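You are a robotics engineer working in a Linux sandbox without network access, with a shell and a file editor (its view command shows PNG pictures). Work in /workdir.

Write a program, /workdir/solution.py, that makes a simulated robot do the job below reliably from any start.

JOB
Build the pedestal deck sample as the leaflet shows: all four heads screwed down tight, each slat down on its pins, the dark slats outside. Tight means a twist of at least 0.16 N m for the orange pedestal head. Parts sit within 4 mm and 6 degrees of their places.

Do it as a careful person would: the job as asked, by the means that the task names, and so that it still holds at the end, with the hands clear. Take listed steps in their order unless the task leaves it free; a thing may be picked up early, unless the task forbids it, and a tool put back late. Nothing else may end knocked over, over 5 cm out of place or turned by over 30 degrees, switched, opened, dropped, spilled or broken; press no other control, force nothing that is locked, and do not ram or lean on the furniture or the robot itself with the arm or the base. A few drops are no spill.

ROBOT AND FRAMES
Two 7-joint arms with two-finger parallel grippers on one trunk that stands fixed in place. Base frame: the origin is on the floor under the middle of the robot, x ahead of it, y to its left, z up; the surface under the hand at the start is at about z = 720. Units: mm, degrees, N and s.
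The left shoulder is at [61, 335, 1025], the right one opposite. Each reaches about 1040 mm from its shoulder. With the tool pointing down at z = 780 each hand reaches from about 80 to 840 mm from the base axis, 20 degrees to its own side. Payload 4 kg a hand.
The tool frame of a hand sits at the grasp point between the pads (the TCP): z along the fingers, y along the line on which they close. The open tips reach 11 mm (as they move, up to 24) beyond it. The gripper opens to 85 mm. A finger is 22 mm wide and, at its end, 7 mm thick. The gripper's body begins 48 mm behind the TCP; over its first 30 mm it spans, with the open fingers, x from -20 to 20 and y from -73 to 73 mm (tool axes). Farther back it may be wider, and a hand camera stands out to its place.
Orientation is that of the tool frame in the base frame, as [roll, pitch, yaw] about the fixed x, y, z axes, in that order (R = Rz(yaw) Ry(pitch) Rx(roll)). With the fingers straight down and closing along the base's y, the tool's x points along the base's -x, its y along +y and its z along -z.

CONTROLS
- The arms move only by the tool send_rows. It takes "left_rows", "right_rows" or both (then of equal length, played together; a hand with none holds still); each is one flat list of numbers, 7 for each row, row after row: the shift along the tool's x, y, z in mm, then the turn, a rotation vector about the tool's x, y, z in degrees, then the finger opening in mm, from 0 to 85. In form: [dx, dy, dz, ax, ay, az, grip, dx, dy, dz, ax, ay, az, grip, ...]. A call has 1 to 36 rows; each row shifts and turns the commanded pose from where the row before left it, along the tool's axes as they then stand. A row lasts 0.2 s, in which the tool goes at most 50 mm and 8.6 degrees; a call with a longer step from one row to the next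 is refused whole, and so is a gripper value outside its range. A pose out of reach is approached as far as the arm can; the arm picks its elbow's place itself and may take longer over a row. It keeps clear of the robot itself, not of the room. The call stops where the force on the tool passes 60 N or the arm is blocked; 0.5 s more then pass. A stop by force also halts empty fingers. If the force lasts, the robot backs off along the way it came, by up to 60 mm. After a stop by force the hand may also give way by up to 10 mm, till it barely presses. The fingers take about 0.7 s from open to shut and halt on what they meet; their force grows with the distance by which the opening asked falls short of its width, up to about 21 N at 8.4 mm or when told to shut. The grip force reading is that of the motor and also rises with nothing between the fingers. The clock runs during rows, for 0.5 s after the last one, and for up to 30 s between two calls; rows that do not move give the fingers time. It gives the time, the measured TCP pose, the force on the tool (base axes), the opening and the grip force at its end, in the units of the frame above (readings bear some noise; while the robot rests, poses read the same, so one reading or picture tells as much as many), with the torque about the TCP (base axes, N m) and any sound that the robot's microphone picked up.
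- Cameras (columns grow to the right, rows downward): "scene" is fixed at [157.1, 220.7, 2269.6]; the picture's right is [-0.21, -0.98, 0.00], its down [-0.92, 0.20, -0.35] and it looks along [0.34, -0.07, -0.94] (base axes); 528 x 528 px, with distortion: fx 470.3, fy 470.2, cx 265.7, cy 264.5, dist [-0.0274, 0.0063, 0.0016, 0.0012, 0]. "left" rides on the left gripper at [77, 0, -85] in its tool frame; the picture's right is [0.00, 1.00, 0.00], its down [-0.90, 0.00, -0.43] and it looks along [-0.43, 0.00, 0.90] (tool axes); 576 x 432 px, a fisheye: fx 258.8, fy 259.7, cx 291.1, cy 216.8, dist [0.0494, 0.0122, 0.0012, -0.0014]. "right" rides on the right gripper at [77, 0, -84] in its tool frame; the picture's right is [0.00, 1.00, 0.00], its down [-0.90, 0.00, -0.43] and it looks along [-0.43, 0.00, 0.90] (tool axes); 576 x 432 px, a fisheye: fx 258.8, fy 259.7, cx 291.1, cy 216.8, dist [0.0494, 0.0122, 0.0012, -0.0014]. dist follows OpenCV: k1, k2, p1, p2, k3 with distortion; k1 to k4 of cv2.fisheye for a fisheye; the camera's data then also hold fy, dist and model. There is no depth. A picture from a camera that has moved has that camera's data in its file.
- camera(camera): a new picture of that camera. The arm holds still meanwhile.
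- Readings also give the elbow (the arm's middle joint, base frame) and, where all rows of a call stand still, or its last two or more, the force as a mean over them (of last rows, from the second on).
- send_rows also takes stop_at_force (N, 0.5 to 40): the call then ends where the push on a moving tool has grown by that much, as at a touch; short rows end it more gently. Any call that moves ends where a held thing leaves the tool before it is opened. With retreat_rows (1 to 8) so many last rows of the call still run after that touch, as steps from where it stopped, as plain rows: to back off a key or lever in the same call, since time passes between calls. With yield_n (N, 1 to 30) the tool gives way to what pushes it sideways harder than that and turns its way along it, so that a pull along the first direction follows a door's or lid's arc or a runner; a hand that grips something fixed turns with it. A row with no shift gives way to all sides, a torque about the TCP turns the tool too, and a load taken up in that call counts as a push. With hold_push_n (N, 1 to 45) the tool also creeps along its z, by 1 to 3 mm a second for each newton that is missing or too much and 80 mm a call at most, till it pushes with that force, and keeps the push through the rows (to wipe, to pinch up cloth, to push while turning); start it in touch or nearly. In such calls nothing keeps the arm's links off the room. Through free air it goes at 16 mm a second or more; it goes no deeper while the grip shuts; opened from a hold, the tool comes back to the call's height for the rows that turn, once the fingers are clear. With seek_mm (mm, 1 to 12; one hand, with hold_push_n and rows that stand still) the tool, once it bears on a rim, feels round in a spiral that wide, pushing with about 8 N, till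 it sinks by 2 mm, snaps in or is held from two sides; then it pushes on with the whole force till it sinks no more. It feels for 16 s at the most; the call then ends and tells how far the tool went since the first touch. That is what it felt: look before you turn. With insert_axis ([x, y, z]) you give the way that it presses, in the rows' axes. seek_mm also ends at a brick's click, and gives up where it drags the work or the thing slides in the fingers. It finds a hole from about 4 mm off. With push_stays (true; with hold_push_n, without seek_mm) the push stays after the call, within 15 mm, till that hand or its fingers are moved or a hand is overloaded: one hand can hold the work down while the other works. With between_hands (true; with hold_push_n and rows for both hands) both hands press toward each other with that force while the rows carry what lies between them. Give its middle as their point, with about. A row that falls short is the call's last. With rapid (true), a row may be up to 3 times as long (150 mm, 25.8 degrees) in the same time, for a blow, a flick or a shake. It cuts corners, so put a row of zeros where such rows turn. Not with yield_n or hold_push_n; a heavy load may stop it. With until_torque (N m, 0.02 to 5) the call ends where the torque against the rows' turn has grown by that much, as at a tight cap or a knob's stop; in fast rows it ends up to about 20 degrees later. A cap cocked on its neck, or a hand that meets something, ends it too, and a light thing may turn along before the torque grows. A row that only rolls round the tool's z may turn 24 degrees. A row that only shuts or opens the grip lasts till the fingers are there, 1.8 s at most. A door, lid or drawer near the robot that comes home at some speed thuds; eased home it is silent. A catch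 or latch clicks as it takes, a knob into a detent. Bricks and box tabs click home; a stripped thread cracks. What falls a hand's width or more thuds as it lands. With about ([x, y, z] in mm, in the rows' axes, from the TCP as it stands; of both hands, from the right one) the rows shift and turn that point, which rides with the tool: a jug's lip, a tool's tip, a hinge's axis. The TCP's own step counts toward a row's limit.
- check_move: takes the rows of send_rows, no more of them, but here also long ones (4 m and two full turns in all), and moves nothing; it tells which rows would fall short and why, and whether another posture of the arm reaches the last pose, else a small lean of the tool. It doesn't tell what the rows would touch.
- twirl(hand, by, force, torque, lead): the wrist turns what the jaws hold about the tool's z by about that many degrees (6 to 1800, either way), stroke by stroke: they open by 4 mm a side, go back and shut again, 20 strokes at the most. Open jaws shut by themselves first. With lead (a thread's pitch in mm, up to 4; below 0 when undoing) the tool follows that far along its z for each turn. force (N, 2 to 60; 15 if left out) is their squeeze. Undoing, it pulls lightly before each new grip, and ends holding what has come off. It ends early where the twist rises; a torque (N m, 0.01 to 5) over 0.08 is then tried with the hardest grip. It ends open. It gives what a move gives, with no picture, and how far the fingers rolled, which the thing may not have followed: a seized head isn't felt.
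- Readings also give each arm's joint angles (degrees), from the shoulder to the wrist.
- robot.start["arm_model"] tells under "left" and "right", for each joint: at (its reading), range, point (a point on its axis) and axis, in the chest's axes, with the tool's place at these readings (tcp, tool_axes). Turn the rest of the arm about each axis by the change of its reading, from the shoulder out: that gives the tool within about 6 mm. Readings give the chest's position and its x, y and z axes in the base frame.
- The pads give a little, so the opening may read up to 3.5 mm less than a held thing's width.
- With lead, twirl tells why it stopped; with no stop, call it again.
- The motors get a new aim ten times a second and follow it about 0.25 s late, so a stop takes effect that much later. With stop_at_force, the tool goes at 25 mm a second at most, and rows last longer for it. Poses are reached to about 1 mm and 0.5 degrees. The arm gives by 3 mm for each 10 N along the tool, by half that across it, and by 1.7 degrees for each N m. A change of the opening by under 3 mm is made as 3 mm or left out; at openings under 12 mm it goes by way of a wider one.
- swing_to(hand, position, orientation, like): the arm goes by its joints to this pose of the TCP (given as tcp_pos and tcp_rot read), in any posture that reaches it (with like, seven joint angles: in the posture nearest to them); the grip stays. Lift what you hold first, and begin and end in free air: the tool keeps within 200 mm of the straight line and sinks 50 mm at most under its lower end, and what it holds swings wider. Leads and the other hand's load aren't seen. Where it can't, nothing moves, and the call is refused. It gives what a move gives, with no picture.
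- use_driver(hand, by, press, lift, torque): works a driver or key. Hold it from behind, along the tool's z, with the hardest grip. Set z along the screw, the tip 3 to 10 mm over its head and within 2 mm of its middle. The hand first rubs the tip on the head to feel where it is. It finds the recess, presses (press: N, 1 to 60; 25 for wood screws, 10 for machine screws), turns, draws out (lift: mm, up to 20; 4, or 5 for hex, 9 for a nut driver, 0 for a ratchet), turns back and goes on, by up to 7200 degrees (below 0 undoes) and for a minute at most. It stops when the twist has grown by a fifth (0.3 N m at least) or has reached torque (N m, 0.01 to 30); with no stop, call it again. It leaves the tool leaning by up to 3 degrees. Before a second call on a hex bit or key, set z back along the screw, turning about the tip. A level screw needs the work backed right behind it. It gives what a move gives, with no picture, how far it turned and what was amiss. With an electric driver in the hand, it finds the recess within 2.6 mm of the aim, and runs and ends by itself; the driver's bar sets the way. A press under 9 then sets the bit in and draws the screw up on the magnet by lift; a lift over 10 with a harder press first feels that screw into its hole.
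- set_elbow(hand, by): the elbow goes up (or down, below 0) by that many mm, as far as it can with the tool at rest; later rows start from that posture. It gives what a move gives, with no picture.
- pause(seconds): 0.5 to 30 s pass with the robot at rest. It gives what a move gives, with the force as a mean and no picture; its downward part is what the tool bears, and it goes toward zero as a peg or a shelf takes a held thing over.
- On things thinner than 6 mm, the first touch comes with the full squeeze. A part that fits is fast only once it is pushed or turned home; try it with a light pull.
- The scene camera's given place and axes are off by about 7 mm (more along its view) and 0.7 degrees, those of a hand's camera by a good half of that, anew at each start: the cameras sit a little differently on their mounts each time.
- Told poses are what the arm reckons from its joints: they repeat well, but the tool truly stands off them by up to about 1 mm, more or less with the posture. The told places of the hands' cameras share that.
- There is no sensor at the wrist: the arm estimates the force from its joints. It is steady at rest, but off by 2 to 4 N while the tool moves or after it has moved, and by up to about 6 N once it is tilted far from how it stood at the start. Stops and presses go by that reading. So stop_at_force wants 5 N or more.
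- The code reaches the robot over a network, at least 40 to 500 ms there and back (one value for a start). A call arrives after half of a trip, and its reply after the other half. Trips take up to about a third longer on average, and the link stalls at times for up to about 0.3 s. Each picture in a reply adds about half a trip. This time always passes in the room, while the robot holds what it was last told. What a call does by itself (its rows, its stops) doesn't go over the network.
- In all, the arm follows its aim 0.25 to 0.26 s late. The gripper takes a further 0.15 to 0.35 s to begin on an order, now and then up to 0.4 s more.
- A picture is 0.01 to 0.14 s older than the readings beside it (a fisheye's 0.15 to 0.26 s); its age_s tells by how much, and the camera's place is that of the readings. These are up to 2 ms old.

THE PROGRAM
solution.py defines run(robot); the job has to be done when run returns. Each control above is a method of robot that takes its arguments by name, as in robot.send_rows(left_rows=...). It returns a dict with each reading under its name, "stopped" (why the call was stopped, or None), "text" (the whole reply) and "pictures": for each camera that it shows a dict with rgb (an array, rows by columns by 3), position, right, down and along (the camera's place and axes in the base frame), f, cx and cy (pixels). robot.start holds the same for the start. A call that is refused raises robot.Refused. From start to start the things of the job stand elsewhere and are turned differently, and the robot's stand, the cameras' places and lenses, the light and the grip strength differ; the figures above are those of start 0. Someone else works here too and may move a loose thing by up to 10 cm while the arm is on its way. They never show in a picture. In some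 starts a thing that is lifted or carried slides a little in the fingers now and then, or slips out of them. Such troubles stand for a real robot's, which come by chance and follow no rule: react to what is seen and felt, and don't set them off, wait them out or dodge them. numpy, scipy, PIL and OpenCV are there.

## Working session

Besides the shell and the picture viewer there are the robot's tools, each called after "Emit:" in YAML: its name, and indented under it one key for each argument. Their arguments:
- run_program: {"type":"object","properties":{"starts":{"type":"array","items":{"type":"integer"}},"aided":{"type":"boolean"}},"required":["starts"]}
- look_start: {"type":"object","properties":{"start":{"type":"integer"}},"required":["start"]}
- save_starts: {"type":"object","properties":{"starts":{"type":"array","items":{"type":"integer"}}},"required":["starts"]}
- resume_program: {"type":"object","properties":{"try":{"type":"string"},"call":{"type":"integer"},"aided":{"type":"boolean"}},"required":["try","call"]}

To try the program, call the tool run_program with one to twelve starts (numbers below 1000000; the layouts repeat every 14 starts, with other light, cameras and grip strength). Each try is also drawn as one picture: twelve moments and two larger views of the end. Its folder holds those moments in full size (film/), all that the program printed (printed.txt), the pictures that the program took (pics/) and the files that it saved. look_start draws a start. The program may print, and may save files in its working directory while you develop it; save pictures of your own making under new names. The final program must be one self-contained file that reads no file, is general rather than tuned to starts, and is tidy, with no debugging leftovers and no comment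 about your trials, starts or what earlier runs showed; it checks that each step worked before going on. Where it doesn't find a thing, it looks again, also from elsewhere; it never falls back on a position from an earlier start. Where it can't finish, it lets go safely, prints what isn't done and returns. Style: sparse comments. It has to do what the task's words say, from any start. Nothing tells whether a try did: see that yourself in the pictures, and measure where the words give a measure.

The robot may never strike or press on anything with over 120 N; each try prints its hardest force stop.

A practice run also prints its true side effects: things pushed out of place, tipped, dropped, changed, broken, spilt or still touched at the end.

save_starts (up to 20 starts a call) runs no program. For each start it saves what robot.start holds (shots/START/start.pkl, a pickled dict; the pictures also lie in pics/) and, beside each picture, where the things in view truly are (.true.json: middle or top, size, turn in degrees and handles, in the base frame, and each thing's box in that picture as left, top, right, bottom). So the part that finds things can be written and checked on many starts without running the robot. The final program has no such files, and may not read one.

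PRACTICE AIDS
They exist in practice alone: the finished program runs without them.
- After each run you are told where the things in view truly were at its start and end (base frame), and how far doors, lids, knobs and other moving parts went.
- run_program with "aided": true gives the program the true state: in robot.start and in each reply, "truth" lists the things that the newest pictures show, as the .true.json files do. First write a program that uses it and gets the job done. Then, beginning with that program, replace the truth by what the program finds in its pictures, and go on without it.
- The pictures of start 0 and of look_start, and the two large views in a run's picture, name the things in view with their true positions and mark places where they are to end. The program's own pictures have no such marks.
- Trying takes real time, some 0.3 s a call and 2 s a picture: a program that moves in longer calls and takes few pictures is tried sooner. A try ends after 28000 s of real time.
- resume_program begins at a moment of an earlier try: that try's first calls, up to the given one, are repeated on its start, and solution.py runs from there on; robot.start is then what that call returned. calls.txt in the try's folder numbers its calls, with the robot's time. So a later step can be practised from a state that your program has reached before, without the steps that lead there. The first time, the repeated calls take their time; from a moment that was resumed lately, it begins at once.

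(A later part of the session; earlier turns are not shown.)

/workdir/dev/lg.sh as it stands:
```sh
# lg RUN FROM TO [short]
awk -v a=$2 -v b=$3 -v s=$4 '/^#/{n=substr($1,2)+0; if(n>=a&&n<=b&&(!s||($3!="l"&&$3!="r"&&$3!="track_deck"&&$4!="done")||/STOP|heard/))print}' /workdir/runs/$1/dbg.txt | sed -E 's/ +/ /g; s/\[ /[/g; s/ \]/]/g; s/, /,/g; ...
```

```bash
cd /workdir; sh dev/lg.sh 012_start1 153 162; sh dev/lg.sh 012_start1 338 343; echo; sh dev/lg.sh 012_start12 27 36 s; sh dev/lg.sh 012_start12 255 263;  sh dev/lg.sh 012_start12 357 362; echo; sh dev/lg.sh 012_start13 352 383 s;  sh dev/lg.sh 012_start13 384 417
```

```text
#153 t381 still_there merit 0.84 moved [0.1 -0.4 -0.1] [-0.3 0.2 0.1]; head at [552.6 100.4 755.3] yaw 0.4 lean 22.8 | err [1.6 0.4 1.3] yaw 0.0 tilt 23
#154 t383 l 2 to [554.9 100.7 756.2] err [-0.2 -1. -0.1] 0.2 gap 53.6 F [1.6,2.0,-1.4] j [1 94 32 -31] t -0.09
#155 t385 l 5 to [554.7 99.7 772.1] err [-0.3 -0.5 -0.1] 0.0 gap 53.6 F [-0.1,1.5,-2.8] j [1 93 34 -31] t -0.07
#155 t385 pick done
#156 t388 !! travel a head left the fingers
#157 t389 l 6 to [614.1 210.6 932.2] err [-0.2 0.4 0.6] 0.4 gap 0.0 F [0.1,0.1,-1.6] j [-5 70 70 -3] t 0.01
#159 t392 l 10 to [635.1 230.1 932.2] err [0.3 -0.3 -0.1] 0.1 gap 0.0 F [0.7,0.0,-1.1] j [-22 64 74 62] t 0.06
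#160 t392 take_stock 
#160 t392 search done
#161 t396 l 12 to [606.8 161.9 831.6] err [-0.1 -0.6 0.4] 0.4 gap 69.2 F [0.5,1.6,-0.8] j [3 94 33 -14] t 0.02
#162 t396 still_there merit 0.86 moved [-0.1 -0.1 -0.1] [-0.1 0.3 0.]; head at [607.2 168.7 766.1] yaw 0.1 lean 22.9 | err [1.2 0.7 1.1] yaw 0.0 tilt 23
#338 t833 l 11 to [299.9 370.2 1014.5] err [-0.1 -0.1 0.4] 0.2 gap 63.9 F [0.8,1.0,-1.6] j [-22 118 68 14] t -0.03
#339 t836 r 13 to [770.6 -397.5 814.4] err [-0. 0.5 -1.5] 0.4 gap 63.9 F [0.4,0.4,-0.8] j [-2 24 84 91] t 0.08
#340 t836 still_there merit 0.88 moved [-0.8 -0.5 -0.1] [0.1 -0.2 0.]; pad at [769.5 -395.7 732.2] yaw 0.5 lean 20.7 | err [-0.5 1.3 0.2] yaw 0.0 tilt 20
#341 t840 r 15 to [769.5 -398. 749.3] err [-0.4 0.8 -0.5] 0.1 gap 63.9 F [0.7,1.6,0.6] j [-2 31 75 89] t 0.25
#342 t840 still_there merit 0.21 moved [0. 0. 0.] [0. 0. 0.]; pad at [769.5 -395.7 732.2] yaw 0.5 lean 20.7 | err [-0.5 1.3 0.2] yaw 0.0 tilt 20
#343 t841 r 3 to [770.6 -397.5 814.4] err [-0. 0.8 0.3] 0.2 gap 63.9 F [-0.9,-0.6,-0.3] j [-2 26 83 90] t 0.04
#343 t841 !! pick the fingers did not get round a pad

#28 t67 still_there merit 0.00 moved [0. 0. 0.] [0. 0. 0.]; head at [572.9 -152.7 757.] yaw 0.0 lean 0.0 | err [-37.1 55.3 -0.] yaw 0.0 tilt 0
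#28 t67 !! pick a head is not where it was
#32 t72 take_stock 
#34 t76 still_there merit 0.86 moved [-1.2 -0.7 0.1] [0. -0. 0.]; head at [554.6 -243.2 757.] yaw 0.0 lean 0.1 | err [-1.4 -1.2 0.] yaw 0.0 tilt 0
#36 t81 still_there merit 0.81 moved [0.2 0.1 0.1] [-0. -0.1 -0.]; head at [554.8 -243. 757.1] yaw 0.0 lean 0.1 | err [-1.2 -1. 0.1] yaw 0.0 tilt 0
#255 t708 r 2 to [699. -373.7 753.4] err [-0.5 -0.7 -0.2] 0.3 gap 44.4 F [0.7,0.2,3.3] j [3 59 59 6] t 0.0
#256 t709 r 5 to [698.5 -374.4 769.2] err [-0.1 0.4 -0.4] 0.1 gap 44.4 F [1.4,-0.3,1.7] j [3 59 61 6] t 0.1
#256 t709 pick done
#257 t713 !! travel a pad left the fingers
#258 t715 r 5 to [569.9 -151.8 932.] err [-0.1 0.1 0.2] 0.3 gap 0.0 F [0.3,0.4,1.1] j [-1 76 67 -1] t -0.05
#260 t718 r 10 to [577.7 -124.2 932.] err [-0.1 0.1 -0.2] 0.3 gap 0.0 F [-0.5,-0.2,1.5] j [15 73 70 -65] t 0.07
#261 t718 take_stock 
#261 t718 search done
#262 t721 r 10 to [300. -370. 1014.9] err [0.1 -0.3 -0.4] 0.3 gap 0.0 F [0.7,-0.2,1.7] j [17 119 68 6] t 0.04
#263 t725 l 16 to [597.9 -152.9 819.7] err [-0.3 -1.2 1.9] 0.2 gap 64.0 F [0.6,-0.9,0.6] j [-15 39 69 -19] t 0.0
#357 t894 track_deck [687.2 181.7 731.9] -0.31
#357 t894 inspect [-0.7 0.7] merit 0.73 moved [-0.9 0.6 -0.9] [-0.1 -0.2 0.]; pad at [634. 97.6 790.2] yaw -0.3 lean 0.0 | err [-1. -1.4 0.2] yaw 0.0 tilt 0
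#357 t894 fit_part done
#357 t894 STEP ('joist',0,85.0)
#358 t896 l 6 to [671.2 -70.6 824.6] err [-0.6 0.3 -0.5] 0.3 gap 46.0 F [0.1,-0.4,0.1] j [-20 33 75 -42] t 0.05
#359 t896 still_there merit 0.87 moved [-1.9 -1. -0.] [0. 0.2 -0.3]; joist at [671.2 -71.5 749.4] yaw -0.2 lean 0.2 | err [-1.8 -1.5 -0.6] yaw -0.2 tilt 0
#360 t900 l 15 to [669.5 -71.5 759.6] err [0.3 -0.1 0.4] 0.3 gap 46.0 F [0.6,-1.0,1.8] j [-22 35 69 -44] t 0.08
#361 t900 still_there merit 0.41 moved [0. 0. 0.] [0. 0. 0.]; joist at [671.2 -71.5 749.4] yaw -0.2 lean 0.2 | err [-1.8 -1.5 -0.6] yaw -0.2 tilt 0
#362 t902 l 3 to [671.2 -70.6 824.6] err [0.4 -0.2 -0.1] 0.3 gap 46.0 F [-0.9,-0.4,0.2] j [-22 32 76 -42] t -0.12
#362 t902 !! pick the fingers did not get round a joist

#354 t1019 inspect [1.6 1.] merit 0.81 moved [-0.4 0.2 0.3] [-0.4 1. 0.2]; joist at [687.3 267.9 813.] yaw 0.4 lean 1.1 | err [0.3 -0.1 -0.] yaw -0.6 tilt 0
#354 t1019 STEP ('joist',0,-85.0)
#356 t1023 still_there merit 0.86 moved [0.1 -0.1 -0.2] [-0. -0. -0.1]; joist at [682. -66.2 748.6] yaw -0.6 lean 0.1 | err [-1. -0.2 -1.4] yaw 0.4 tilt 0
#358 t1028 still_there merit 0.76 moved [0. -0.1 0.4] [0. -0. 0.]; joist at [682.1 -66.4 749.] yaw -0.6 lean 0.1 | err [-0.9 -0.4 -1.] yaw 0.4 tilt 0
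#362 t1036 measure_hold merit 0.78 moved [0.1 -0. 0.6] [-0. 0.4 -0.]; joist at [688.6 97.4 847.2] yaw 0.3 lean 0.4 | err [-0.4 -0.6 -0.8] yaw 0.3 tilt 0
#368 t1047 inspect [1.2 0.4] merit 0.83 moved [0. 0.1 -0.3] [-0.4 0.9 -0.2]; joist at [688.6 97.4 812.2] yaw 0.2 lean 1.3 | err [-0.4 -0.6 -0.8] yaw 0.2 tilt 0
#368 t1047 STEP ('rim',114.0,0)
#370 t1053 still_there merit 0.85 moved [-0.3 0.4 -0.] [-0. 0. 0.]; rim at [667.5 687.3 753.5] yaw -0.1 lean 0.3 | err [-0.5 -0.7 -0.5] yaw -0.1 tilt 0
#372 t1058 still_there merit 0.84 moved [-0.3 -0.1 -0.2] [0. 0.1 0.1]; rim at [667.2 687.2 753.3] yaw -0.0 lean 0.3 | err [-0.8 -0.8 -0.7] yaw -0.0 tilt 0
#376 t1068 measure_hold merit 0.84 moved [-0.1 -0.6 0.4] [0. 0.3 0.]; rim at [797.2 182.7 852.2] yaw -89.2 lean 7.0 | err [0.2 -0.3 -0.8] yaw -0.2 tilt 7
#378 t1074 l 13 to [795.6 156.4 842.5] err [-0.4 0.5 15.1] 0.2 gap 11.9 F [1.1,0.8,0.8] j [-50 20 83 71] t -0.17 STOP row 8 force
#380 t1075 measure_hold merit 0.84 moved [0. 0.2 0.3] [-0. 0.5 -0.]; rim at [797.6 183.8 842.3] yaw -89.2 lean 7.0 | err [-0.4 -0.2 -1.7] yaw -0.2 tilt 7
#382 t1080 l 13 to [795.7 157.2 842.3] err [-1.3 -0.1 15.2] 0.3 gap 11.9 F [1.7,-0.2,0.6] j [-50 18 84 72] t -0.19 STOP row 7 force
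#384 t1082 measure_hold merit 0.82 moved [0. 0.2 0.1] [0. 0.2 0.]; rim at [796.2 184.4 842.1] yaw -89.2 lean 6.3 | err [-0.8 -0.6 -0.9] yaw -0.2 tilt 6
#384 t1082 track_deck [687.5 182.4 730.6] 0.26
#385 t1084 l 3 to [791.1 157.1 863.] err [0.6 -0.1 0.8] 0.4 gap 11.9 F [1.8,1.2,-0.2] j [-50 19 85 71] t -0.22
#386 t1084 measure_hold merit 0.83 moved [-0.2 0.2 1.2] [0. 3.2 -0.2]; rim at [793.4 182.6 840.3] yaw -88.5 lean 6.6 | err [-0.6 -1.4 0.3] yaw 0.5 tilt 6
#386 t1084 track_deck [688.1 181.9 731.1] 0.41
#387 t1087 l 4 to [780.9 158.9 863.9] err [0.2 0.5 0.6] 0.3 gap 11.9 F [2.2,-1.0,-0.2] j [-51 17 88 71] t -0.26
#388 t1087 measure_hold merit 0.83 moved [-0. 0.1 0.3] [-0. 0.8 -0.1]; rim at [781. 183.5 840.] yaw -87.5 lean 2.8 | err [0. -1.5 1.] yaw -0.5 tilt 4
#388 t1087 track_deck [686.1 181.6 731.6] 0.32
#389 t1090 l 8 to [747.2 158.3 864.5] err [12.3 0.8 0.7] 1.7 gap 16.5 F [5.1,0.5,-0.1] j [-52 27 84 67] t -0.72 STOP row 7 force
#390 t1092 l 18 to [746. 158.2 844.] err [12. 0.3 21.] 1.1 gap 16.8 F [4.5,-0.4,0.2] j [-51 27 85 67] t -0.62 STOP row 5 force
#391 t1094 l 2 to [758. 158.5 875.] err [-0.1 0.7 -1.2] 1.0 gap 17.2 F [4.9,0.4,-1.8] j [-51 25 86 66] t -0.8
#392 t1094 !! measure_hold a rim does not sit in the fingers as it did
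#393 t1099 !! travel a rim left the fingers
#394 t1101 l 6 to [648.8 10.8 931.6] err [-0. 0.4 -0.2] 0.4 gap 0.0 F [1.8,0.4,0.3] j [-36 34 91 -10] t -0.1
#396 t1105 l 10 to [671.4 25.1 931.4] err [0.5 0.4 -0.2] 0.2 gap 0.0 F [0.6,-0.6,-0.8] j [-44 28 94 61] t -0.16
#397 t1105 take_stock 
#398 t1112 l 18 to [649.1 -16. 931.4] err [0. -0.1 -0.2] 0.3 gap 0.0 F [2.4,-0.4,-0.4] j [-26 29 91 -79] t -0.19
#399 t1112 take_stock 
#399 t1112 search done
#400 t1134 l 18 to [694. 732.3 844.] err [0.3 -0.6 1.2] 0.3 gap 28.1 F [1.2,1.0,-0.8] j [-44 38 68 23] t -0.28
#401 t1134 still_there merit 0.85 moved [-0. 0.1 0.] [-0. 0. 0.1]; rim at [667.5 732.6 753.7] yaw -0.0 lean 0.1 | err [-0.5 -0.4 -0.3] yaw -0.0 tilt 0
#402 t1139 l 16 to [694. 732.5 779.] err [0.1 -0.4 0.7] 0.2 gap 28.1 F [2.3,-0.5,0.2] j [-42 42 61 22] t -0.21
#403 t1139 still_there merit 0.83 moved [0.1 -0.2 -0.1] [0. 0. -0.1]; rim at [667.6 732.4 753.6] yaw -0.1 lean 0.1 | err [-0.4 -0.6 -0.4] yaw -0.1 tilt 0
#404 t1142 l 2 to [694. 732.5 779.] err [0.2 -0.3 1.1] 0.2 gap 11.9 F [1.4,0.2,2.9] j [-42 42 61 22] t -0.21
#405 t1145 l 5 to [694.2 732.2 796.1] err [-0.7 -0.1 0.5] 0.0 gap 11.9 F [1.9,0.4,-2.7] j [-42 41 63 23] t -0.34
#405 t1145 pick done
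#406 t1151 l 26 to [747.2 155.5 880.1] err [-1.4 -0.7 0.4] 0.3 gap 11.9 F [0.3,-0.2,-0.2] j [-57 33 84 63] t -0.12
#407 t1151 measure_hold merit 0.76 moved [0.1 -5.7 -3.3] [-0. 3.4 -0.2]; rim at [744.2 174.3 850.8] yaw -86.2 lean 3.7 | err [0.2 -6.7 -4.2] yaw -0.2 tilt 0
#407 t1151 track_deck [686.1 178.7 731.6] 0.42
#408 t1155 l 11 to [700.3 161.1 870.6] err [-1. -0.1 -0.4] 0.3 gap 11.9 F [1.7,1.2,-1.1] j [-60 54 72 59] t -0.3
#409 t1155 measure_hold merit 0.73 moved [-0. -0.1 0.2] [-0. -0.1 0.]; rim at [698.1 178.4 839.4] yaw -87.0 lean 0.4 | err [0.1 -7.6 -3.6] yaw -0.0 tilt 4
#409 t1155 track_deck [686.3 178.2 731.6] 0.49
#410 t1158 l 4 to [687.1 160. 870.3] err [-1. 0. -0.7] 0.3 gap 11.9 F [0.1,0.4,-1.7] j [-62 58 71 59] t -0.06
#411 t1158 measure_hold merit 0.79 moved [-0. -0.6 0.3] [-0. 0.2 -0.]; rim at [685.5 176.9 839.1] yaw -88.9 lean 0.1 | err [-0.5 -8.1 -3.9] yaw 0.1 tilt 4
#411 t1158 track_deck [686.3 178.2 731.6] 0.77
#412 t1160 l 2 to [686.9 160.6 870.1] err [-0.7 -0.7 -0.8] 0.2 gap 11.9 F [0.4,-0.5,-1.6] j [-62 57 71 59] t -0.05
#413 t1164 l 13 to [686.9 160.6 849.6] err [-0.4 -0.4 6.1] 0.2 gap 11.9 F [1.0,-1.8,-0.5] j [-61 58 70 60] t -0.2 STOP row 12 force
#414 t1165 l 2 to [686.5 160.2 855.7] err [-0.2 0.5 -0.2] 0.0 gap 28.4 F [1.2,-0.2,-0.2] j [-61 58 70 60] t -0.19
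#415 t1167 l 4 to [686.2 160.7 910.5] err [-0.3 0.9 -0.2] 0.0 gap 28.4 F [1.6,0.4,-0.1] j [-62 54 76 60] t -0.12
#415 t1167 insert done
#416 t1169 l 3 to [616.6 160.8 910.3] err [-0.5 0.2 0.] 0.0 gap 28.4 F [1.1,-1.1,-0.1] j [-64 74 67 53] t -0.15
#417 t1169 track_deck [686.3 178.2 731.6] 3.56
#417 t1169 inspect [inf inf] merit 0.00 moved [-0.1 0.3 -25.3] [-0. 0. 0.]; rim at [686.4 177.7 775.] yaw 90.1 lean 77.4 | err [-0.6 -7.3 -34.] yaw -0.9 tilt 19
#417 t1169 !! fit_part a rim does not sit right
```

```bash
cd /workdir; ls; ls dev src; wc -l src/*.py; cat dev/build.sh; cat dev/sub.py; cat /tmp/rp.log | tail
```

```text
dbg.txt
dev
pics
runs
shots
solution.py
src
start0
dev:
base0.py
build.sh
cal0.py
cal1.py
cal2.py
cal3.py
cal4.py
cal5.py
cam.py
col.py
col2.py
col3.py
col4.py
colacc.pkl
dims.py
h.py
lay.py
lg.sh
mock.py
mont.py
mount2L.npy
old
ortho.py
rp.py
sub.py
t1.py
t2.py
t3.py
worlds.pkl

src:
a_geom.py
b_shapes.py
c_vision.py
d_terrain.py
e_find.py
f_arm.py
g_plan.py
h_job.py
z_debug.py
  101 src/a_geom.py
  195 src/b_shapes.py
  213 src/c_vision.py
   59 src/d_terrain.py
  144 src/e_find.py
  124 src/f_arm.py
   91 src/g_plan.py
  448 src/h_job.py
   89 src/z_debug.py
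 1464 total
cd /workdir; if [ "$1" = final ]; then cat src/[a-y]_*.py > solution.py; else cat src/[a-z]_*.py > solution.py; fi; python3 -c "import solution" ; wc -l solution.py
def sub(f,a,b,n=1):
    import glob
    f=glob.glob('/workdir/src/'+f+'_*')[0] if len(f)==1 else f
    s=open(f).read(); assert a in s,(f,a); open(f,'w').write(s.replace(a,b) if n==0 else s.replace(a,b,n))
def between(f,a,z,b):
    import glob
    f=glob.glob('/workdir/src/'+f+'_*')[0] if len(f)==1 else f
    s=open(f).read(); i=s.index(a); j=s.index(z,i+1) if z else len(s); open(f,'w').write(s[:i]+b+s[j:])
```

```bash
cd /workdir; cat src/a_geom.py src/b_shapes.py src/c_vision.py
```

```text
"""Builds the pedestal deck sample. Lengths are in mm, angles in degrees, poses are 4 x 4 matrices."""
import collections
import copy
import functools
import itertools

import cv2
import numpy as np
from scipy.spatial import ConvexHull, cKDTree
from scipy.spatial.transform import Rotation

UP = np.array([0., 0., 1.])
DOWN = np.diag([1., -1., -1., 1.])


class Trouble(Exception):
    """A step did not work."""


class Slipped(Trouble):
    def __init__(self, part):
        super().__init__(f'a {part.kind} left the fingers')
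        self.part = part


# ---------------------------------------------------------------- poses

def shift(x=0., y=0., z=0.):
    T = np.eye(4)
    T[:3, 3] = x, y, z
    return T


def turn(x=0., y=0., z=0.):
    T = np.eye(4)
    T[:3, :3] = cv2.Rodrigues(np.radians([float(x), float(y), float(z)]))[0]
    return T


def nudge(v):
    return shift(*v[:3]) @ turn(*v[3:6])


def inv(T):
    out = np.eye(4)
    out[:3, :3] = T[:3, :3].T
    out[:3, 3] = -T[:3, :3].T @ T[:3, 3]
    return out


def apply(T, points):
    return np.asarray(points, float) @ T[:3, :3].T + T[:3, 3]


def rotvec(T):
    return Rotation.from_matrix(T[:3, :3]).as_rotvec(degrees=True)


def about(point, T):
    return shift(*point) @ T @ shift(*-np.asarray(point, float))


def unit(v):
    return v / (np.linalg.norm(v, axis=-1, keepdims=True) + 1e-12)


def wrap(angle, period=360.):
    return (angle + period / 2) % period - period / 2


def swing(axis):
    """The level rotation vector that takes the vertical to this axis."""
    return unit(np.cross(UP, axis)) * np.degrees(np.arccos(np.clip(axis[2], -1, 1)))


def heading(T):
    return np.degrees(np.arctan2(T[1, 0], T[0, 0]))


def lean(T):
    return np.degrees(np.arccos(np.clip(T[2, 2], -1, 1)))


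def apart(A, B):
    return np.linalg.norm(A[:3, 3] - B[:3, 3])


def spread(low, high, step):
    n = max(1, int(round((high - low) / step)))
    return low + (np.arange(n) + .5) * (high - low) / n


def grid(*axes):
    return np.stack(np.meshgrid(*axes, indexing='ij'), -1).reshape(-1, len(axes)).astype(float)


def ring(radius, z, n, x=0., y=0.):
    a = (np.arange(n) + .5) * 2 * np.pi / n
    return np.c_[x + radius * np.cos(a), y + radius * np.sin(a), np.full(n, float(z))]


# ---------------------------------------------------------------- shapes

def faces(corners):
    return np.unique(ConvexHull(corners).equations.round(4), axis=0).astype(np.float32)


def pierced(planes, eye, rays, margin):
    rate = planes[:, :3] @ rays.T + np.float32(1e-9)
    t = (margin - planes[:, :3] @ eye - planes[:, 3]).astype(np.float32)[:, None] / rate
    return np.where(rate < 0, t, 0).max(0) < np.where(rate > 0, t, 1).min(0).clip(max=1)


class Solid:
    """Convex pieces, which hide and collide, and points on edges, which are matched in pictures."""

    def __init__(self):
        self.pieces, self.rounds = [], []
        self.points, self.tangents = np.zeros((0, 3)), np.zeros((0, 3))

    def piece(self, corners):
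        self.pieces.append((np.array(corners, float), faces(corners)))
        self.corners = np.vstack([c for c, _ in self.pieces])
        self.low, self.high = self.corners.min(0), self.corners.max(0)
        self.bounds = faces(grid(*zip(self.low, self.high)))
        return self

    def box(self, x, y, z):
        return self.piece(grid(x, y, z))

    def mark(self, points, tangents):
        self.points = np.vstack([self.points, points])
        self.tangents = np.vstack([self.tangents, np.broadcast_to(unit(tangents), points.shape)])
        return self

    def line(self, a, b, step):
        a, b = np.array(a, float), np.array(b, float)
        return self.mark(a + spread(0, 1, step / np.linalg.norm(b - a))[:, None] * (b - a), b - a)

    def circle(self, radius, z, x=0., y=0.):
        points = ring(radius, z, int(12 + 1.3 * radius), x, y)
        return self.mark(points, np.cross(UP, points - [x, y, z]))

    def profile(self, half, width):
        """Edges of a bar along x whose side view is the given half outline and its mirror image."""
        outline = half + [(-x, z) for x, z in half[::-1]]
        near, far = ([(x, y, z) for x, z in outline] for y in (-width / 2, width / 2))
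        for i in range(len(outline)):
            for a, b in ((near[i - 1], near[i]), (far[i - 1], far[i]), (near[i], far[i])):
                self.line(a, b, 6. if np.linalg.norm(np.subtract(a, b)) > 60 else 2.)
        return self

    def lathe(self, profile, x=0., y=0., sides=16):
        for (r0, z0), (r1, z1) in zip(profile, profile[1:]):
            self.rounds += [(x, y, r0 + s * (r1 - r0), z0 + s * (z1 - z0), (r0 - r1) / (z1 - z0))
                            for s in spread(0, 1, 2.5 / (z1 - z0))]
        return self.piece(np.vstack([ring(r, z, sides, x, y) for r, z in profile]))

    def edges(self, eye):
        """Edge points and their tangents, with the contours of round pieces as seen from eye."""
        if not self.rounds:
            return self.points, self.tangents
        x, y, r, z, slope = np.array(self.rounds * 2).T
        cos = (r - slope * (eye[2] - z)) / np.hypot(eye[0] - x, eye[1] - y)
        a = np.arctan2(eye[1] - y, eye[0] - x) + np.arccos(np.clip(cos, -1, 1)) * np.repeat([1, -1], len(self.rounds))
        points = np.c_[x + r * np.cos(a), y + r * np.sin(a), z]
        tangents = unit(np.c_[-slope * np.cos(a), -slope * np.sin(a), np.ones(len(a))])
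        real = np.abs(cos) < 1
        return np.vstack([self.points, points[real]]), np.vstack([self.tangents, tangents[real]])

    def hides(self, eye, points, margin):
        """Which of the lines from eye to the points pass through the solid."""
        rays = (points - eye).astype(np.float32)
        hidden = pierced(self.bounds, eye, rays, margin)
        if hidden.any():
            hidden[hidden] = np.any([pierced(planes, eye, rays[hidden], margin) for _, planes in self.pieces], axis=0)
        return hidden

    def distance(self, points):
        """A lower bound of each point's distance; below zero inside."""
        return np.min([(planes[:, :3] @ points.T + planes[:, 3:]).max(0) for _, planes in self.pieces], axis=0)

    @functools.lru_cache(None)
    def filling(self, step):
        points = grid(*(spread(a, b, step) for a, b in zip(self.low, self.high)))
        return points[self.distance(points) < -1]

    @functools.lru_cache(None)
    def skin(self, step):
        """Points all over the surface."""
        points = []
        for corners, _ in self.pieces:
            for triangle in corners[ConvexHull(corners).simplices]:
                n = int(np.linalg.norm(triangle - np.roll(triangle, 1, 0), axis=1).max() / step) + 1
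                points += [np.array([i, j, n - i - j]) @ triangle / n for i in range(n + 1) for j in range(n + 1 - i)]
        points = np.vstack([self.corners, points])
        return points[np.unique(np.round(points / step), axis=0, return_index=True)[1]]


# Each thing's origin is the middle of its underside; a bar's x runs along its length.
STUD_X, STUD_Y = 52., 85.
PINS = (-78., -26., 26., 78.)
SLOT = 114.
BOARD = np.array([309.5, 1136., 11.])


def slab(x, y, z):
    return Solid().box((-x / 2, x / 2), (-y / 2, y / 2), (0, z)).profile([(x / 2, 0), (x / 2, z)], y)


def paver_shape():
    s = slab(229.5, 269.5, 12)
    for x, y in grid((-STUD_X, STUD_X), (-STUD_Y, STUD_Y)):
        for profile in ([(42, 12), (42, 15), (27, 21)], [(27, 21), (27, 24)], [(18.3, 24), (18.3, 42), (15.5, 46)]):
            s.lathe(profile, x, y)
        s.circle(42, 12, x, y).circle(42, 15, x, y).circle(15.5, 46, x, y)
    return s


def head_shape():
    s = Solid().lathe([(26.3, 0), (26.3, 29.8)], sides=24).lathe([(4.9, 29.8), (4.9, 49), (3, 52)], sides=8)
    return s.circle(26.3, 0).circle(26.3, 29.8).circle(3, 52)


def pad_shape():
    s = Solid().lathe([(24, 0), (24, 8)], sides=24)
    return s.circle(24, 0).circle(24, 8).circle(5.7, 0).circle(5.7, 8)


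def joist_shape():
    s = Solid().box((-127, 127), (-15, 15), (0, 13)).box((-107, 107), (-15, 15), (0, 28))
    for side in (-1, 1):
        s.box((side * 121, side * 127), (-15, 15), (0, 28)).circle(5.75, 0, side * STUD_X).circle(5.75, 28, side * STUD_X)
    for x in PINS:
        s.lathe([(4, 28), (4, 34), (1.5, 38)], x, sides=8).circle(4, 28, x)
    return s.profile([(127, 0), (127, 28), (121, 28), (121, 13), (107, 13), (107, 28)], 30)


def rim_shape():
    s = Solid().box((-130, 130), (-6, 6), (12.5, 47))
    for x in ((-130, -101), (-69, 69), (101, 130)):
        s.box(x, (-6, 6), (0, 47))
    return s.profile([(69, 0), (69, 12.5), (101, 12.5), (101, 0), (130, 0), (130, 47)], 12)


def surroundings():
    """Room kept free round the board: the next bench and what stands on it, the leaflet, the walls."""
    s = Solid().box((-400, 400), (-900, -640), (0, 142)).box((-330, 400), (-900, -695), (0, 335))
    s.piece([(x, y, z) for y in (165, 600) for x, z in ((172, 0), (172, 10), (322, 272), (400, 272), (400, 0))])
    return s.box((-400, 400), (648, 800), (0, 700)).box((375, 450), (-900, 800), (0, 700))


def tip(gap):
    """How far the finger tips reach beyond the TCP."""
    return float(np.interp(gap, (12, 30, 48, 54, 70, 85), (24.3, 23.3, 21., 19.9, 16.2, 11.2)))


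@functools.lru_cache(None)
def hand_shape(gap):
    """The fingers, and the rest of the gripper."""
    fingers, body, h, t = Solid(), Solid(), gap / 2, tip(gap)
    for side in (-1, 1):
        for solid, half, outline in (
                (fingers, 11, [(h, t), (h + 7.5, t), (h + 14, t - 22), (h + 14, t - 38), (h, t - 38)]),
                (body, 19.5, [(h + 1, t - 37), (h + 14, t - 37), (h + 14, t - 48), (20, -80), (5, -74)]),
                (body, 14, [(h + 8, t - 35), (h + 31, t - 40), (h + 33, t - 48), (68, -88), (40, -88)])):
            solid.piece([(x, side * y, z) for x in (-half, half) for y, z in outline])
    return fingers, body.piece(np.vstack([grid((-19, 19), (-20, 20), (-48,)), ring(40, -72, 8), ring(40, -100, 8)]))


def open_finger_edges():
    s, back, front, end = Solid().box((-1, 1), (-1, 1), (-60, -58)), -10.3, 9.1, 10.5
    for inner, outer in ((42.5, 50.7), (-42.5, -50.7)):
        s.line((back, inner, end - 32), (back, inner, end - 1), 1.5)
        s.line((back + 1, inner, end), (front - 1, inner, end), 1.5)
        s.line((front, inner * 1.02, end), (front, outer * .98, end), .4)
        s.line((front, outer, end - 1), (front, outer, end - 7), 1)
    return s


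class Thing:
    def __init__(self, kind, pose):
        self.kind, self.solid, self.pose = kind, SHAPES[kind], pose

    @property
    def middle(self):
        return apply(self.pose, self.solid.filling(4.).mean(0))


SHAPES = dict(board=slab(*BOARD), room=surroundings(), paver=paver_shape(), fingers=open_finger_edges(),
              head=head_shape(), pad=pad_shape(), joist=joist_shape(), rim=rim_shape(),
              sand=slab(260, 48, 20), walnut=slab(260, 48, 20), rack=slab(120, 36, 12), deck=slab(254, 260, 112))
COUNTS = dict(head=4, sand=2, walnut=2, rim=2, joist=2, pad=4)
DISCS = ('head', 'pad')


# ---------------------------------------------------------------- pictures

# Each material from glare to shade, as log red/green, log green/blue and log green, less those of the plywood.
TINTS = dict(board=[(-.02, -.04, .25), (.03, .04, -.3), (.09, .1, -.9), (.11, .14, -1.3)],
             table=[(.22, -.29, -.6), (.46, -.19, -1.03), (.58, -.12, -1.5), (.55, .05, -2.)],
             head=[(.3, -.05, -.15), (.5, .4, -.54), (.62, .9, -.92), (.8, 1.3, -1.4), (.62, .6, -1.5)],
             pad=[(-.18, -.36, -.8), (-.14, -.31, -1.15), (-.09, -.22, -1.5), (0, -.1, -2.4)],
             joist=[(-.24, -.43, .7), (-.12, -.28, -.15), (-.09, -.22, -.65), (-.01, -.11, -.64)],
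             rim=[(-.13, -.21, .5), (-.1, -.16, .03), (-.07, -.12, -.45), (-.04, -.06, -.7)],
             sand=[(.06, -.02, .1), (.12, .11, -.33), (.16, .21, -.63), (.33, .58, -1.83)],
             walnut=[(-.01, -.25, -.6), (.12, -.05, -1.08), (.19, .11, -1.52), (.36, .35, -2.35)])
TINT_LOW, TINT_STEP, TINT_BINS = np.array([-.5, -.7, -3.2]), np.array([.02, .03, .15]), np.array([75, 75, 30])


@functools.lru_cache(None)
def tint_odds():
    bins, likeness = TINT_LOW + (grid(*map(np.arange, TINT_BINS)) + .5) * TINT_STEP, {}
    for kind, knots in TINTS.items():
        scale = np.array([.025, .04, .25]) * (2 if kind == 'head' else 1)
        curve = np.vstack([np.linspace(a, b, 12) for a, b in zip(knots, knots[1:])])
        likeness[kind] = (1 + cKDTree(curve / scale).query(bins / scale)[0] ** 2 / 4) ** -4
    total = sum(likeness.values()) + .001
    return {kind: (value / total).astype(np.float32) for kind, value in likeness.items()}


def camera_pose(picture):
    T = shift(*picture['position'])
    axes = np.array([picture['right'], picture['down'], picture['along']]).T
    T[:3, :3] = Rotation.from_matrix(axes).as_matrix()
    return T


class Camera:
    """A hand's fisheye. Calibration corrects its mount on the tool and finds how plywood looks to it."""

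    def __init__(self, picture, tool):
        self.mount = inv(tool) @ camera_pose(picture)
        self.focal = np.array([picture['f'], picture['fy']])
        self.centre = np.array([picture['cx'], picture['cy']])
        self.bend = [*picture['dist'][::-1], 1.]
        self.plywood = np.zeros(3)

    def pixels(self, points):
        r = np.hypot(points[..., 0], points[..., 1]) + 1e-9
        angle = np.minimum(np.arctan2(r, points[..., 2]), 1.6)
        return self.centre + self.focal * points[..., :2] * (angle * np.polyval(self.bend, angle ** 2) / r)[..., None]


def sample(image, pixels):
    flat = pixels.reshape(-1, 2).astype(np.float32)
    block = np.resize(flat, (len(flat) // 512 + 1, 512, 2))
    values = cv2.remap(image, block, None, cv2.INTER_LINEAR, borderMode=cv2.BORDER_REPLICATE)
    return values.reshape(-1, *image.shape[2:])[:len(flat)].reshape(pixels.shape[:-1] + image.shape[2:])


class View:
    def __init__(self, picture, camera, tool, gap):
        self.camera, self.tool = camera, tool
        rgb = cv2.GaussianBlur(np.asarray(picture['rgb'], np.float32), (0, 0), .7)
        self.image = 2.5 * rgb - 1.5 * rgb.mean(2, keepdims=True)
        self.grain = np.percentile(np.linalg.norm(np.diff(self.image[20:260, 90:-90], axis=0), axis=2), 40)
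        r, g, b = cv2.split(np.log(cv2.GaussianBlur(rgb, (0, 0), .8) + 4))
        self.tints = cv2.merge([r - g, g - b, g])
        free = cv2.circle(np.zeros(g.shape, np.uint8), camera.centre.astype(int).tolist(), int(.52 * g.shape[1]), 1, -1)
        for corners, _ in itertools.chain(*(solid.pieces for solid in hand_shape(round(gap)))):
            outline = camera.pixels(apply(inv(camera.mount), (corners + corners[:, None]).reshape(-1, 3) / 2))
            cv2.fillConvexPoly(free, cv2.convexHull(outline.astype(np.int32)), 0)
        self.free = cv2.erode(free, np.ones((9, 9)), borderValue=0)

    @property
    def pose(self):
        return self.tool @ self.camera.mount

    def pixels(self, points):
        return self.camera.pixels(apply(inv(self.pose), points))

    def looks_like(self, kind, points):
        """How likely the colour seen at each point is that of this kind of thing."""
        bins = (sample(self.tints, self.pixels(points)) - self.camera.plywood - TINT_LOW) / TINT_STEP
        return tint_odds()[kind][np.ravel_multi_index(bins.astype(int).T, TINT_BINS, mode='clip')]

    def shows(self, points, others=()):
        """Which points lie in the picture and are hidden neither by the hand nor by the other things."""
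        seen = sample(self.free, self.pixels(points)) > 0
        for other in others:
            if seen.any():
                back = inv(other.pose)
                seen[seen] = ~other.solid.hides(apply(back, self.pose[:3, 3]), apply(back, points[seen] + 2 * UP), .5)
        return seen


class Outline:
    """The edge points of a thing that a view shows, each with the best edge of the picture within reach."""

    def __init__(self, thing, view, others, reach):
        self.thing, self.view = thing, view
        eye = apply(inv(thing.pose), view.pose[:3, 3])
        points, tangents = thing.solid.edges(eye)
        seen = ~thing.solid.hides(eye, points + .3 * unit(eye - points), -.05)
        seen[seen] = view.shows(apply(thing.pose, points[seen]), [o for o in others if o is not thing])
        self.points, tangents = points[seen], tangents[seen]
        self.across = np.cross(tangents, unit(self.points - eye))
        at = self.pixels(self.points)
        along = unit(self.pixels(self.points + .2 * tangents) - at)
        self.normals = along[:, ::-1] * [-1, 1]
        steps = np.arange(-reach - 1, reach + 1.01, .5)
        line = at[:, None] + steps[:, None] * self.normals[:, None]
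        colours = sum(sample(view.image, line + k * along[:, None]) for k in (-1.2, 0, 1.2)) / 3
        slope = np.linalg.norm(colours[:, 2:] - colours[:, :-2], axis=-1)
        before, here, after, steps = slope[:, :-2], slope[:, 1:-1], slope[:, 2:], steps[2:-2]
        merit = np.sqrt(here) * (here >= before) * (here > after) * np.exp(-2 * (steps / reach) ** 2)
        best = np.arange(len(at)), merit.argmax(1)
        before, here, after, real = before[best], here[best], after[best], merit[best] > 0
        offset = steps[best[1]] + .25 * (before - after) / np.minimum(before - 2 * here + after, -1e-6)
        self.targets = at + self.normals * (offset * real)[:, None]
        self.strength = np.maximum(here * real - view.grain, 0) * np.sqrt(150 / (colours.mean((1, 2)) + 15))
        self.weights = np.minimum(self.strength / 24, 1) * np.linalg.norm(self.across, axis=1)

    def pixels(self, points):
        return self.view.pixels(apply(self.thing.pose, points))

    def misses(self):
        return ((self.pixels(self.points) - self.targets) * self.normals).sum(1)


def fit(pairs, move, sigma, others=(), reaches=(10, 6, 4, 2.5, 2)):
    """Finds the x, of about the size sigma, with which move(x) lays each pair's thing on the edges in its view."""
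    x, prior = np.zeros(len(sigma)), (1.2 / np.array(sigma, float)) ** 2

    def misses(at):
        move(at)
        return np.concatenate([o.misses() for o in outlines])

    for reach in reaches:
        outlines = [Outline(thing, view, others, reach) for thing, view in pairs]
        weights, r, step = np.concatenate([o.weights for o in outlines]), misses(x), np.zeros(len(x))
        J = np.array([misses(x + .01 * e) - r for e in np.eye(len(x))]) * 100
        for scale in reach * np.array([1, .5, .3, .2, .2, .2]):
            w = weights / (1 + ((r + step @ J) / scale) ** 2)
            step = -np.linalg.solve((J * w) @ J.T + np.diag(prior), J @ (w * r) + prior * x)
        x = x + step
        move(x)
    return x


def align(things, views, sigma, others=(), frame=None, **options):
    """Moves the things as one onto their edges; sigma holds for shifts and turns in frame."""
    frame = things[0].pose if frame is None else frame
    starts = [inv(frame) @ thing.pose for thing in things]

    def move(x):
        for thing, start in zip(things, starts):
            thing.pose = frame @ nudge(x) @ start

    return fit(list(itertools.product(things, views)), move, sigma, others, **options)


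def edge_support(thing, views, others=()):
    """The share of the thing's edges that the views confirm, for each of its two level directions."""
    outlines = [Outline(thing, view, others, 2.5) for view in views]
    hits = np.concatenate([np.clip((o.strength - 2) / 8, 0, 1) * np.exp(-(o.misses() / 1.4) ** 4) for o in outlines])
    weights = np.vstack([o.across for o in outlines]) ** 2
    return np.delete(hits @ weights / (weights.sum(0) + 1), np.abs(thing.pose[2, :3]).argmax())


def colour_support(thing, views, others=()):
    points = apply(thing.pose, thing.solid.filling(4.))
    points = points[points[:, 2] >= np.percentile(points[:, 2], 80) - .5]
    odds = np.concatenate([view.looks_like(thing.kind, points[view.shows(points, [o for o in others if o is not thing])])
                           for view in views])
    return odds.sum() / (len(odds) + 2)


def support(thing, views, others=()):
    """From 0 to 1: how well the views bear out that the thing is where it is thought to be."""
    return edge_support(thing, views, others).min() * min(1., colour_support(thing, views, others) / .5)


def best_views(thing, views, count=4):
    points = apply(thing.pose, thing.solid.points[::5])
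    merits = np.array([(view.shows(points) / np.linalg.norm(points - view.pose[:3, 3], axis=1) ** 2).sum() for view in views])
    return [views[i] for i in np.argsort(-merits)[:count] if merits[i] >= .3 * merits.max()]


def calibrate(views, things, sigmas):
    """Corrects a camera's mount by the things and the open fingers."""
    camera, fingers, close = views[0].camera, Thing('fingers', np.eye(4)), [copy.copy(view) for view in views]
    for view in close:
        view.tool, view.free = np.eye(4), np.ones_like(view.free)
    mount, places, pairs = camera.mount, [thing.pose for thing in things], [(fingers, view) for view in close]

    def move(x):
        camera.mount = mount @ nudge(x[:6])
        for thing, place, change in zip(things, places, x[6:].reshape(-1, 6)):
            thing.pose = place @ nudge(change)

    fit(pairs, move, [6] * 3 + [.01] * 3, reaches=(20, 14, 8, 4))
    mount = camera.mount
    pairs += [(thing, view) for thing in things for view in best_views(thing, views, 6)]
    fit(pairs, move, np.r_[5, 5, 5, 1, 1, 1, np.ravel(sigmas)], things, (14, 10, 6, 4, 2.5, 2, 2))


def learn_plywood(paver, views):
    def tints(points):
        return np.vstack([sample(view.tints, view.pixels(points[view.shows(points, [paver])])) for view in views])

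    guess = np.median(tints(apply(paver.pose, grid(spread(-100, 100, 5), spread(-130, 130, 5), [12]))), 0) + (.11, .24, .35)
    around = tints(apply(paver.pose, grid(spread(-150, 150, 8), spread(-600, 600, 8), [0])))
    for _ in range(4):
        guess = np.median(np.vstack([guess, around[(np.abs(around - guess) < (.07, .12, .8)).all(1)]]), 0)
    views[0].camera.plywood = guess
```

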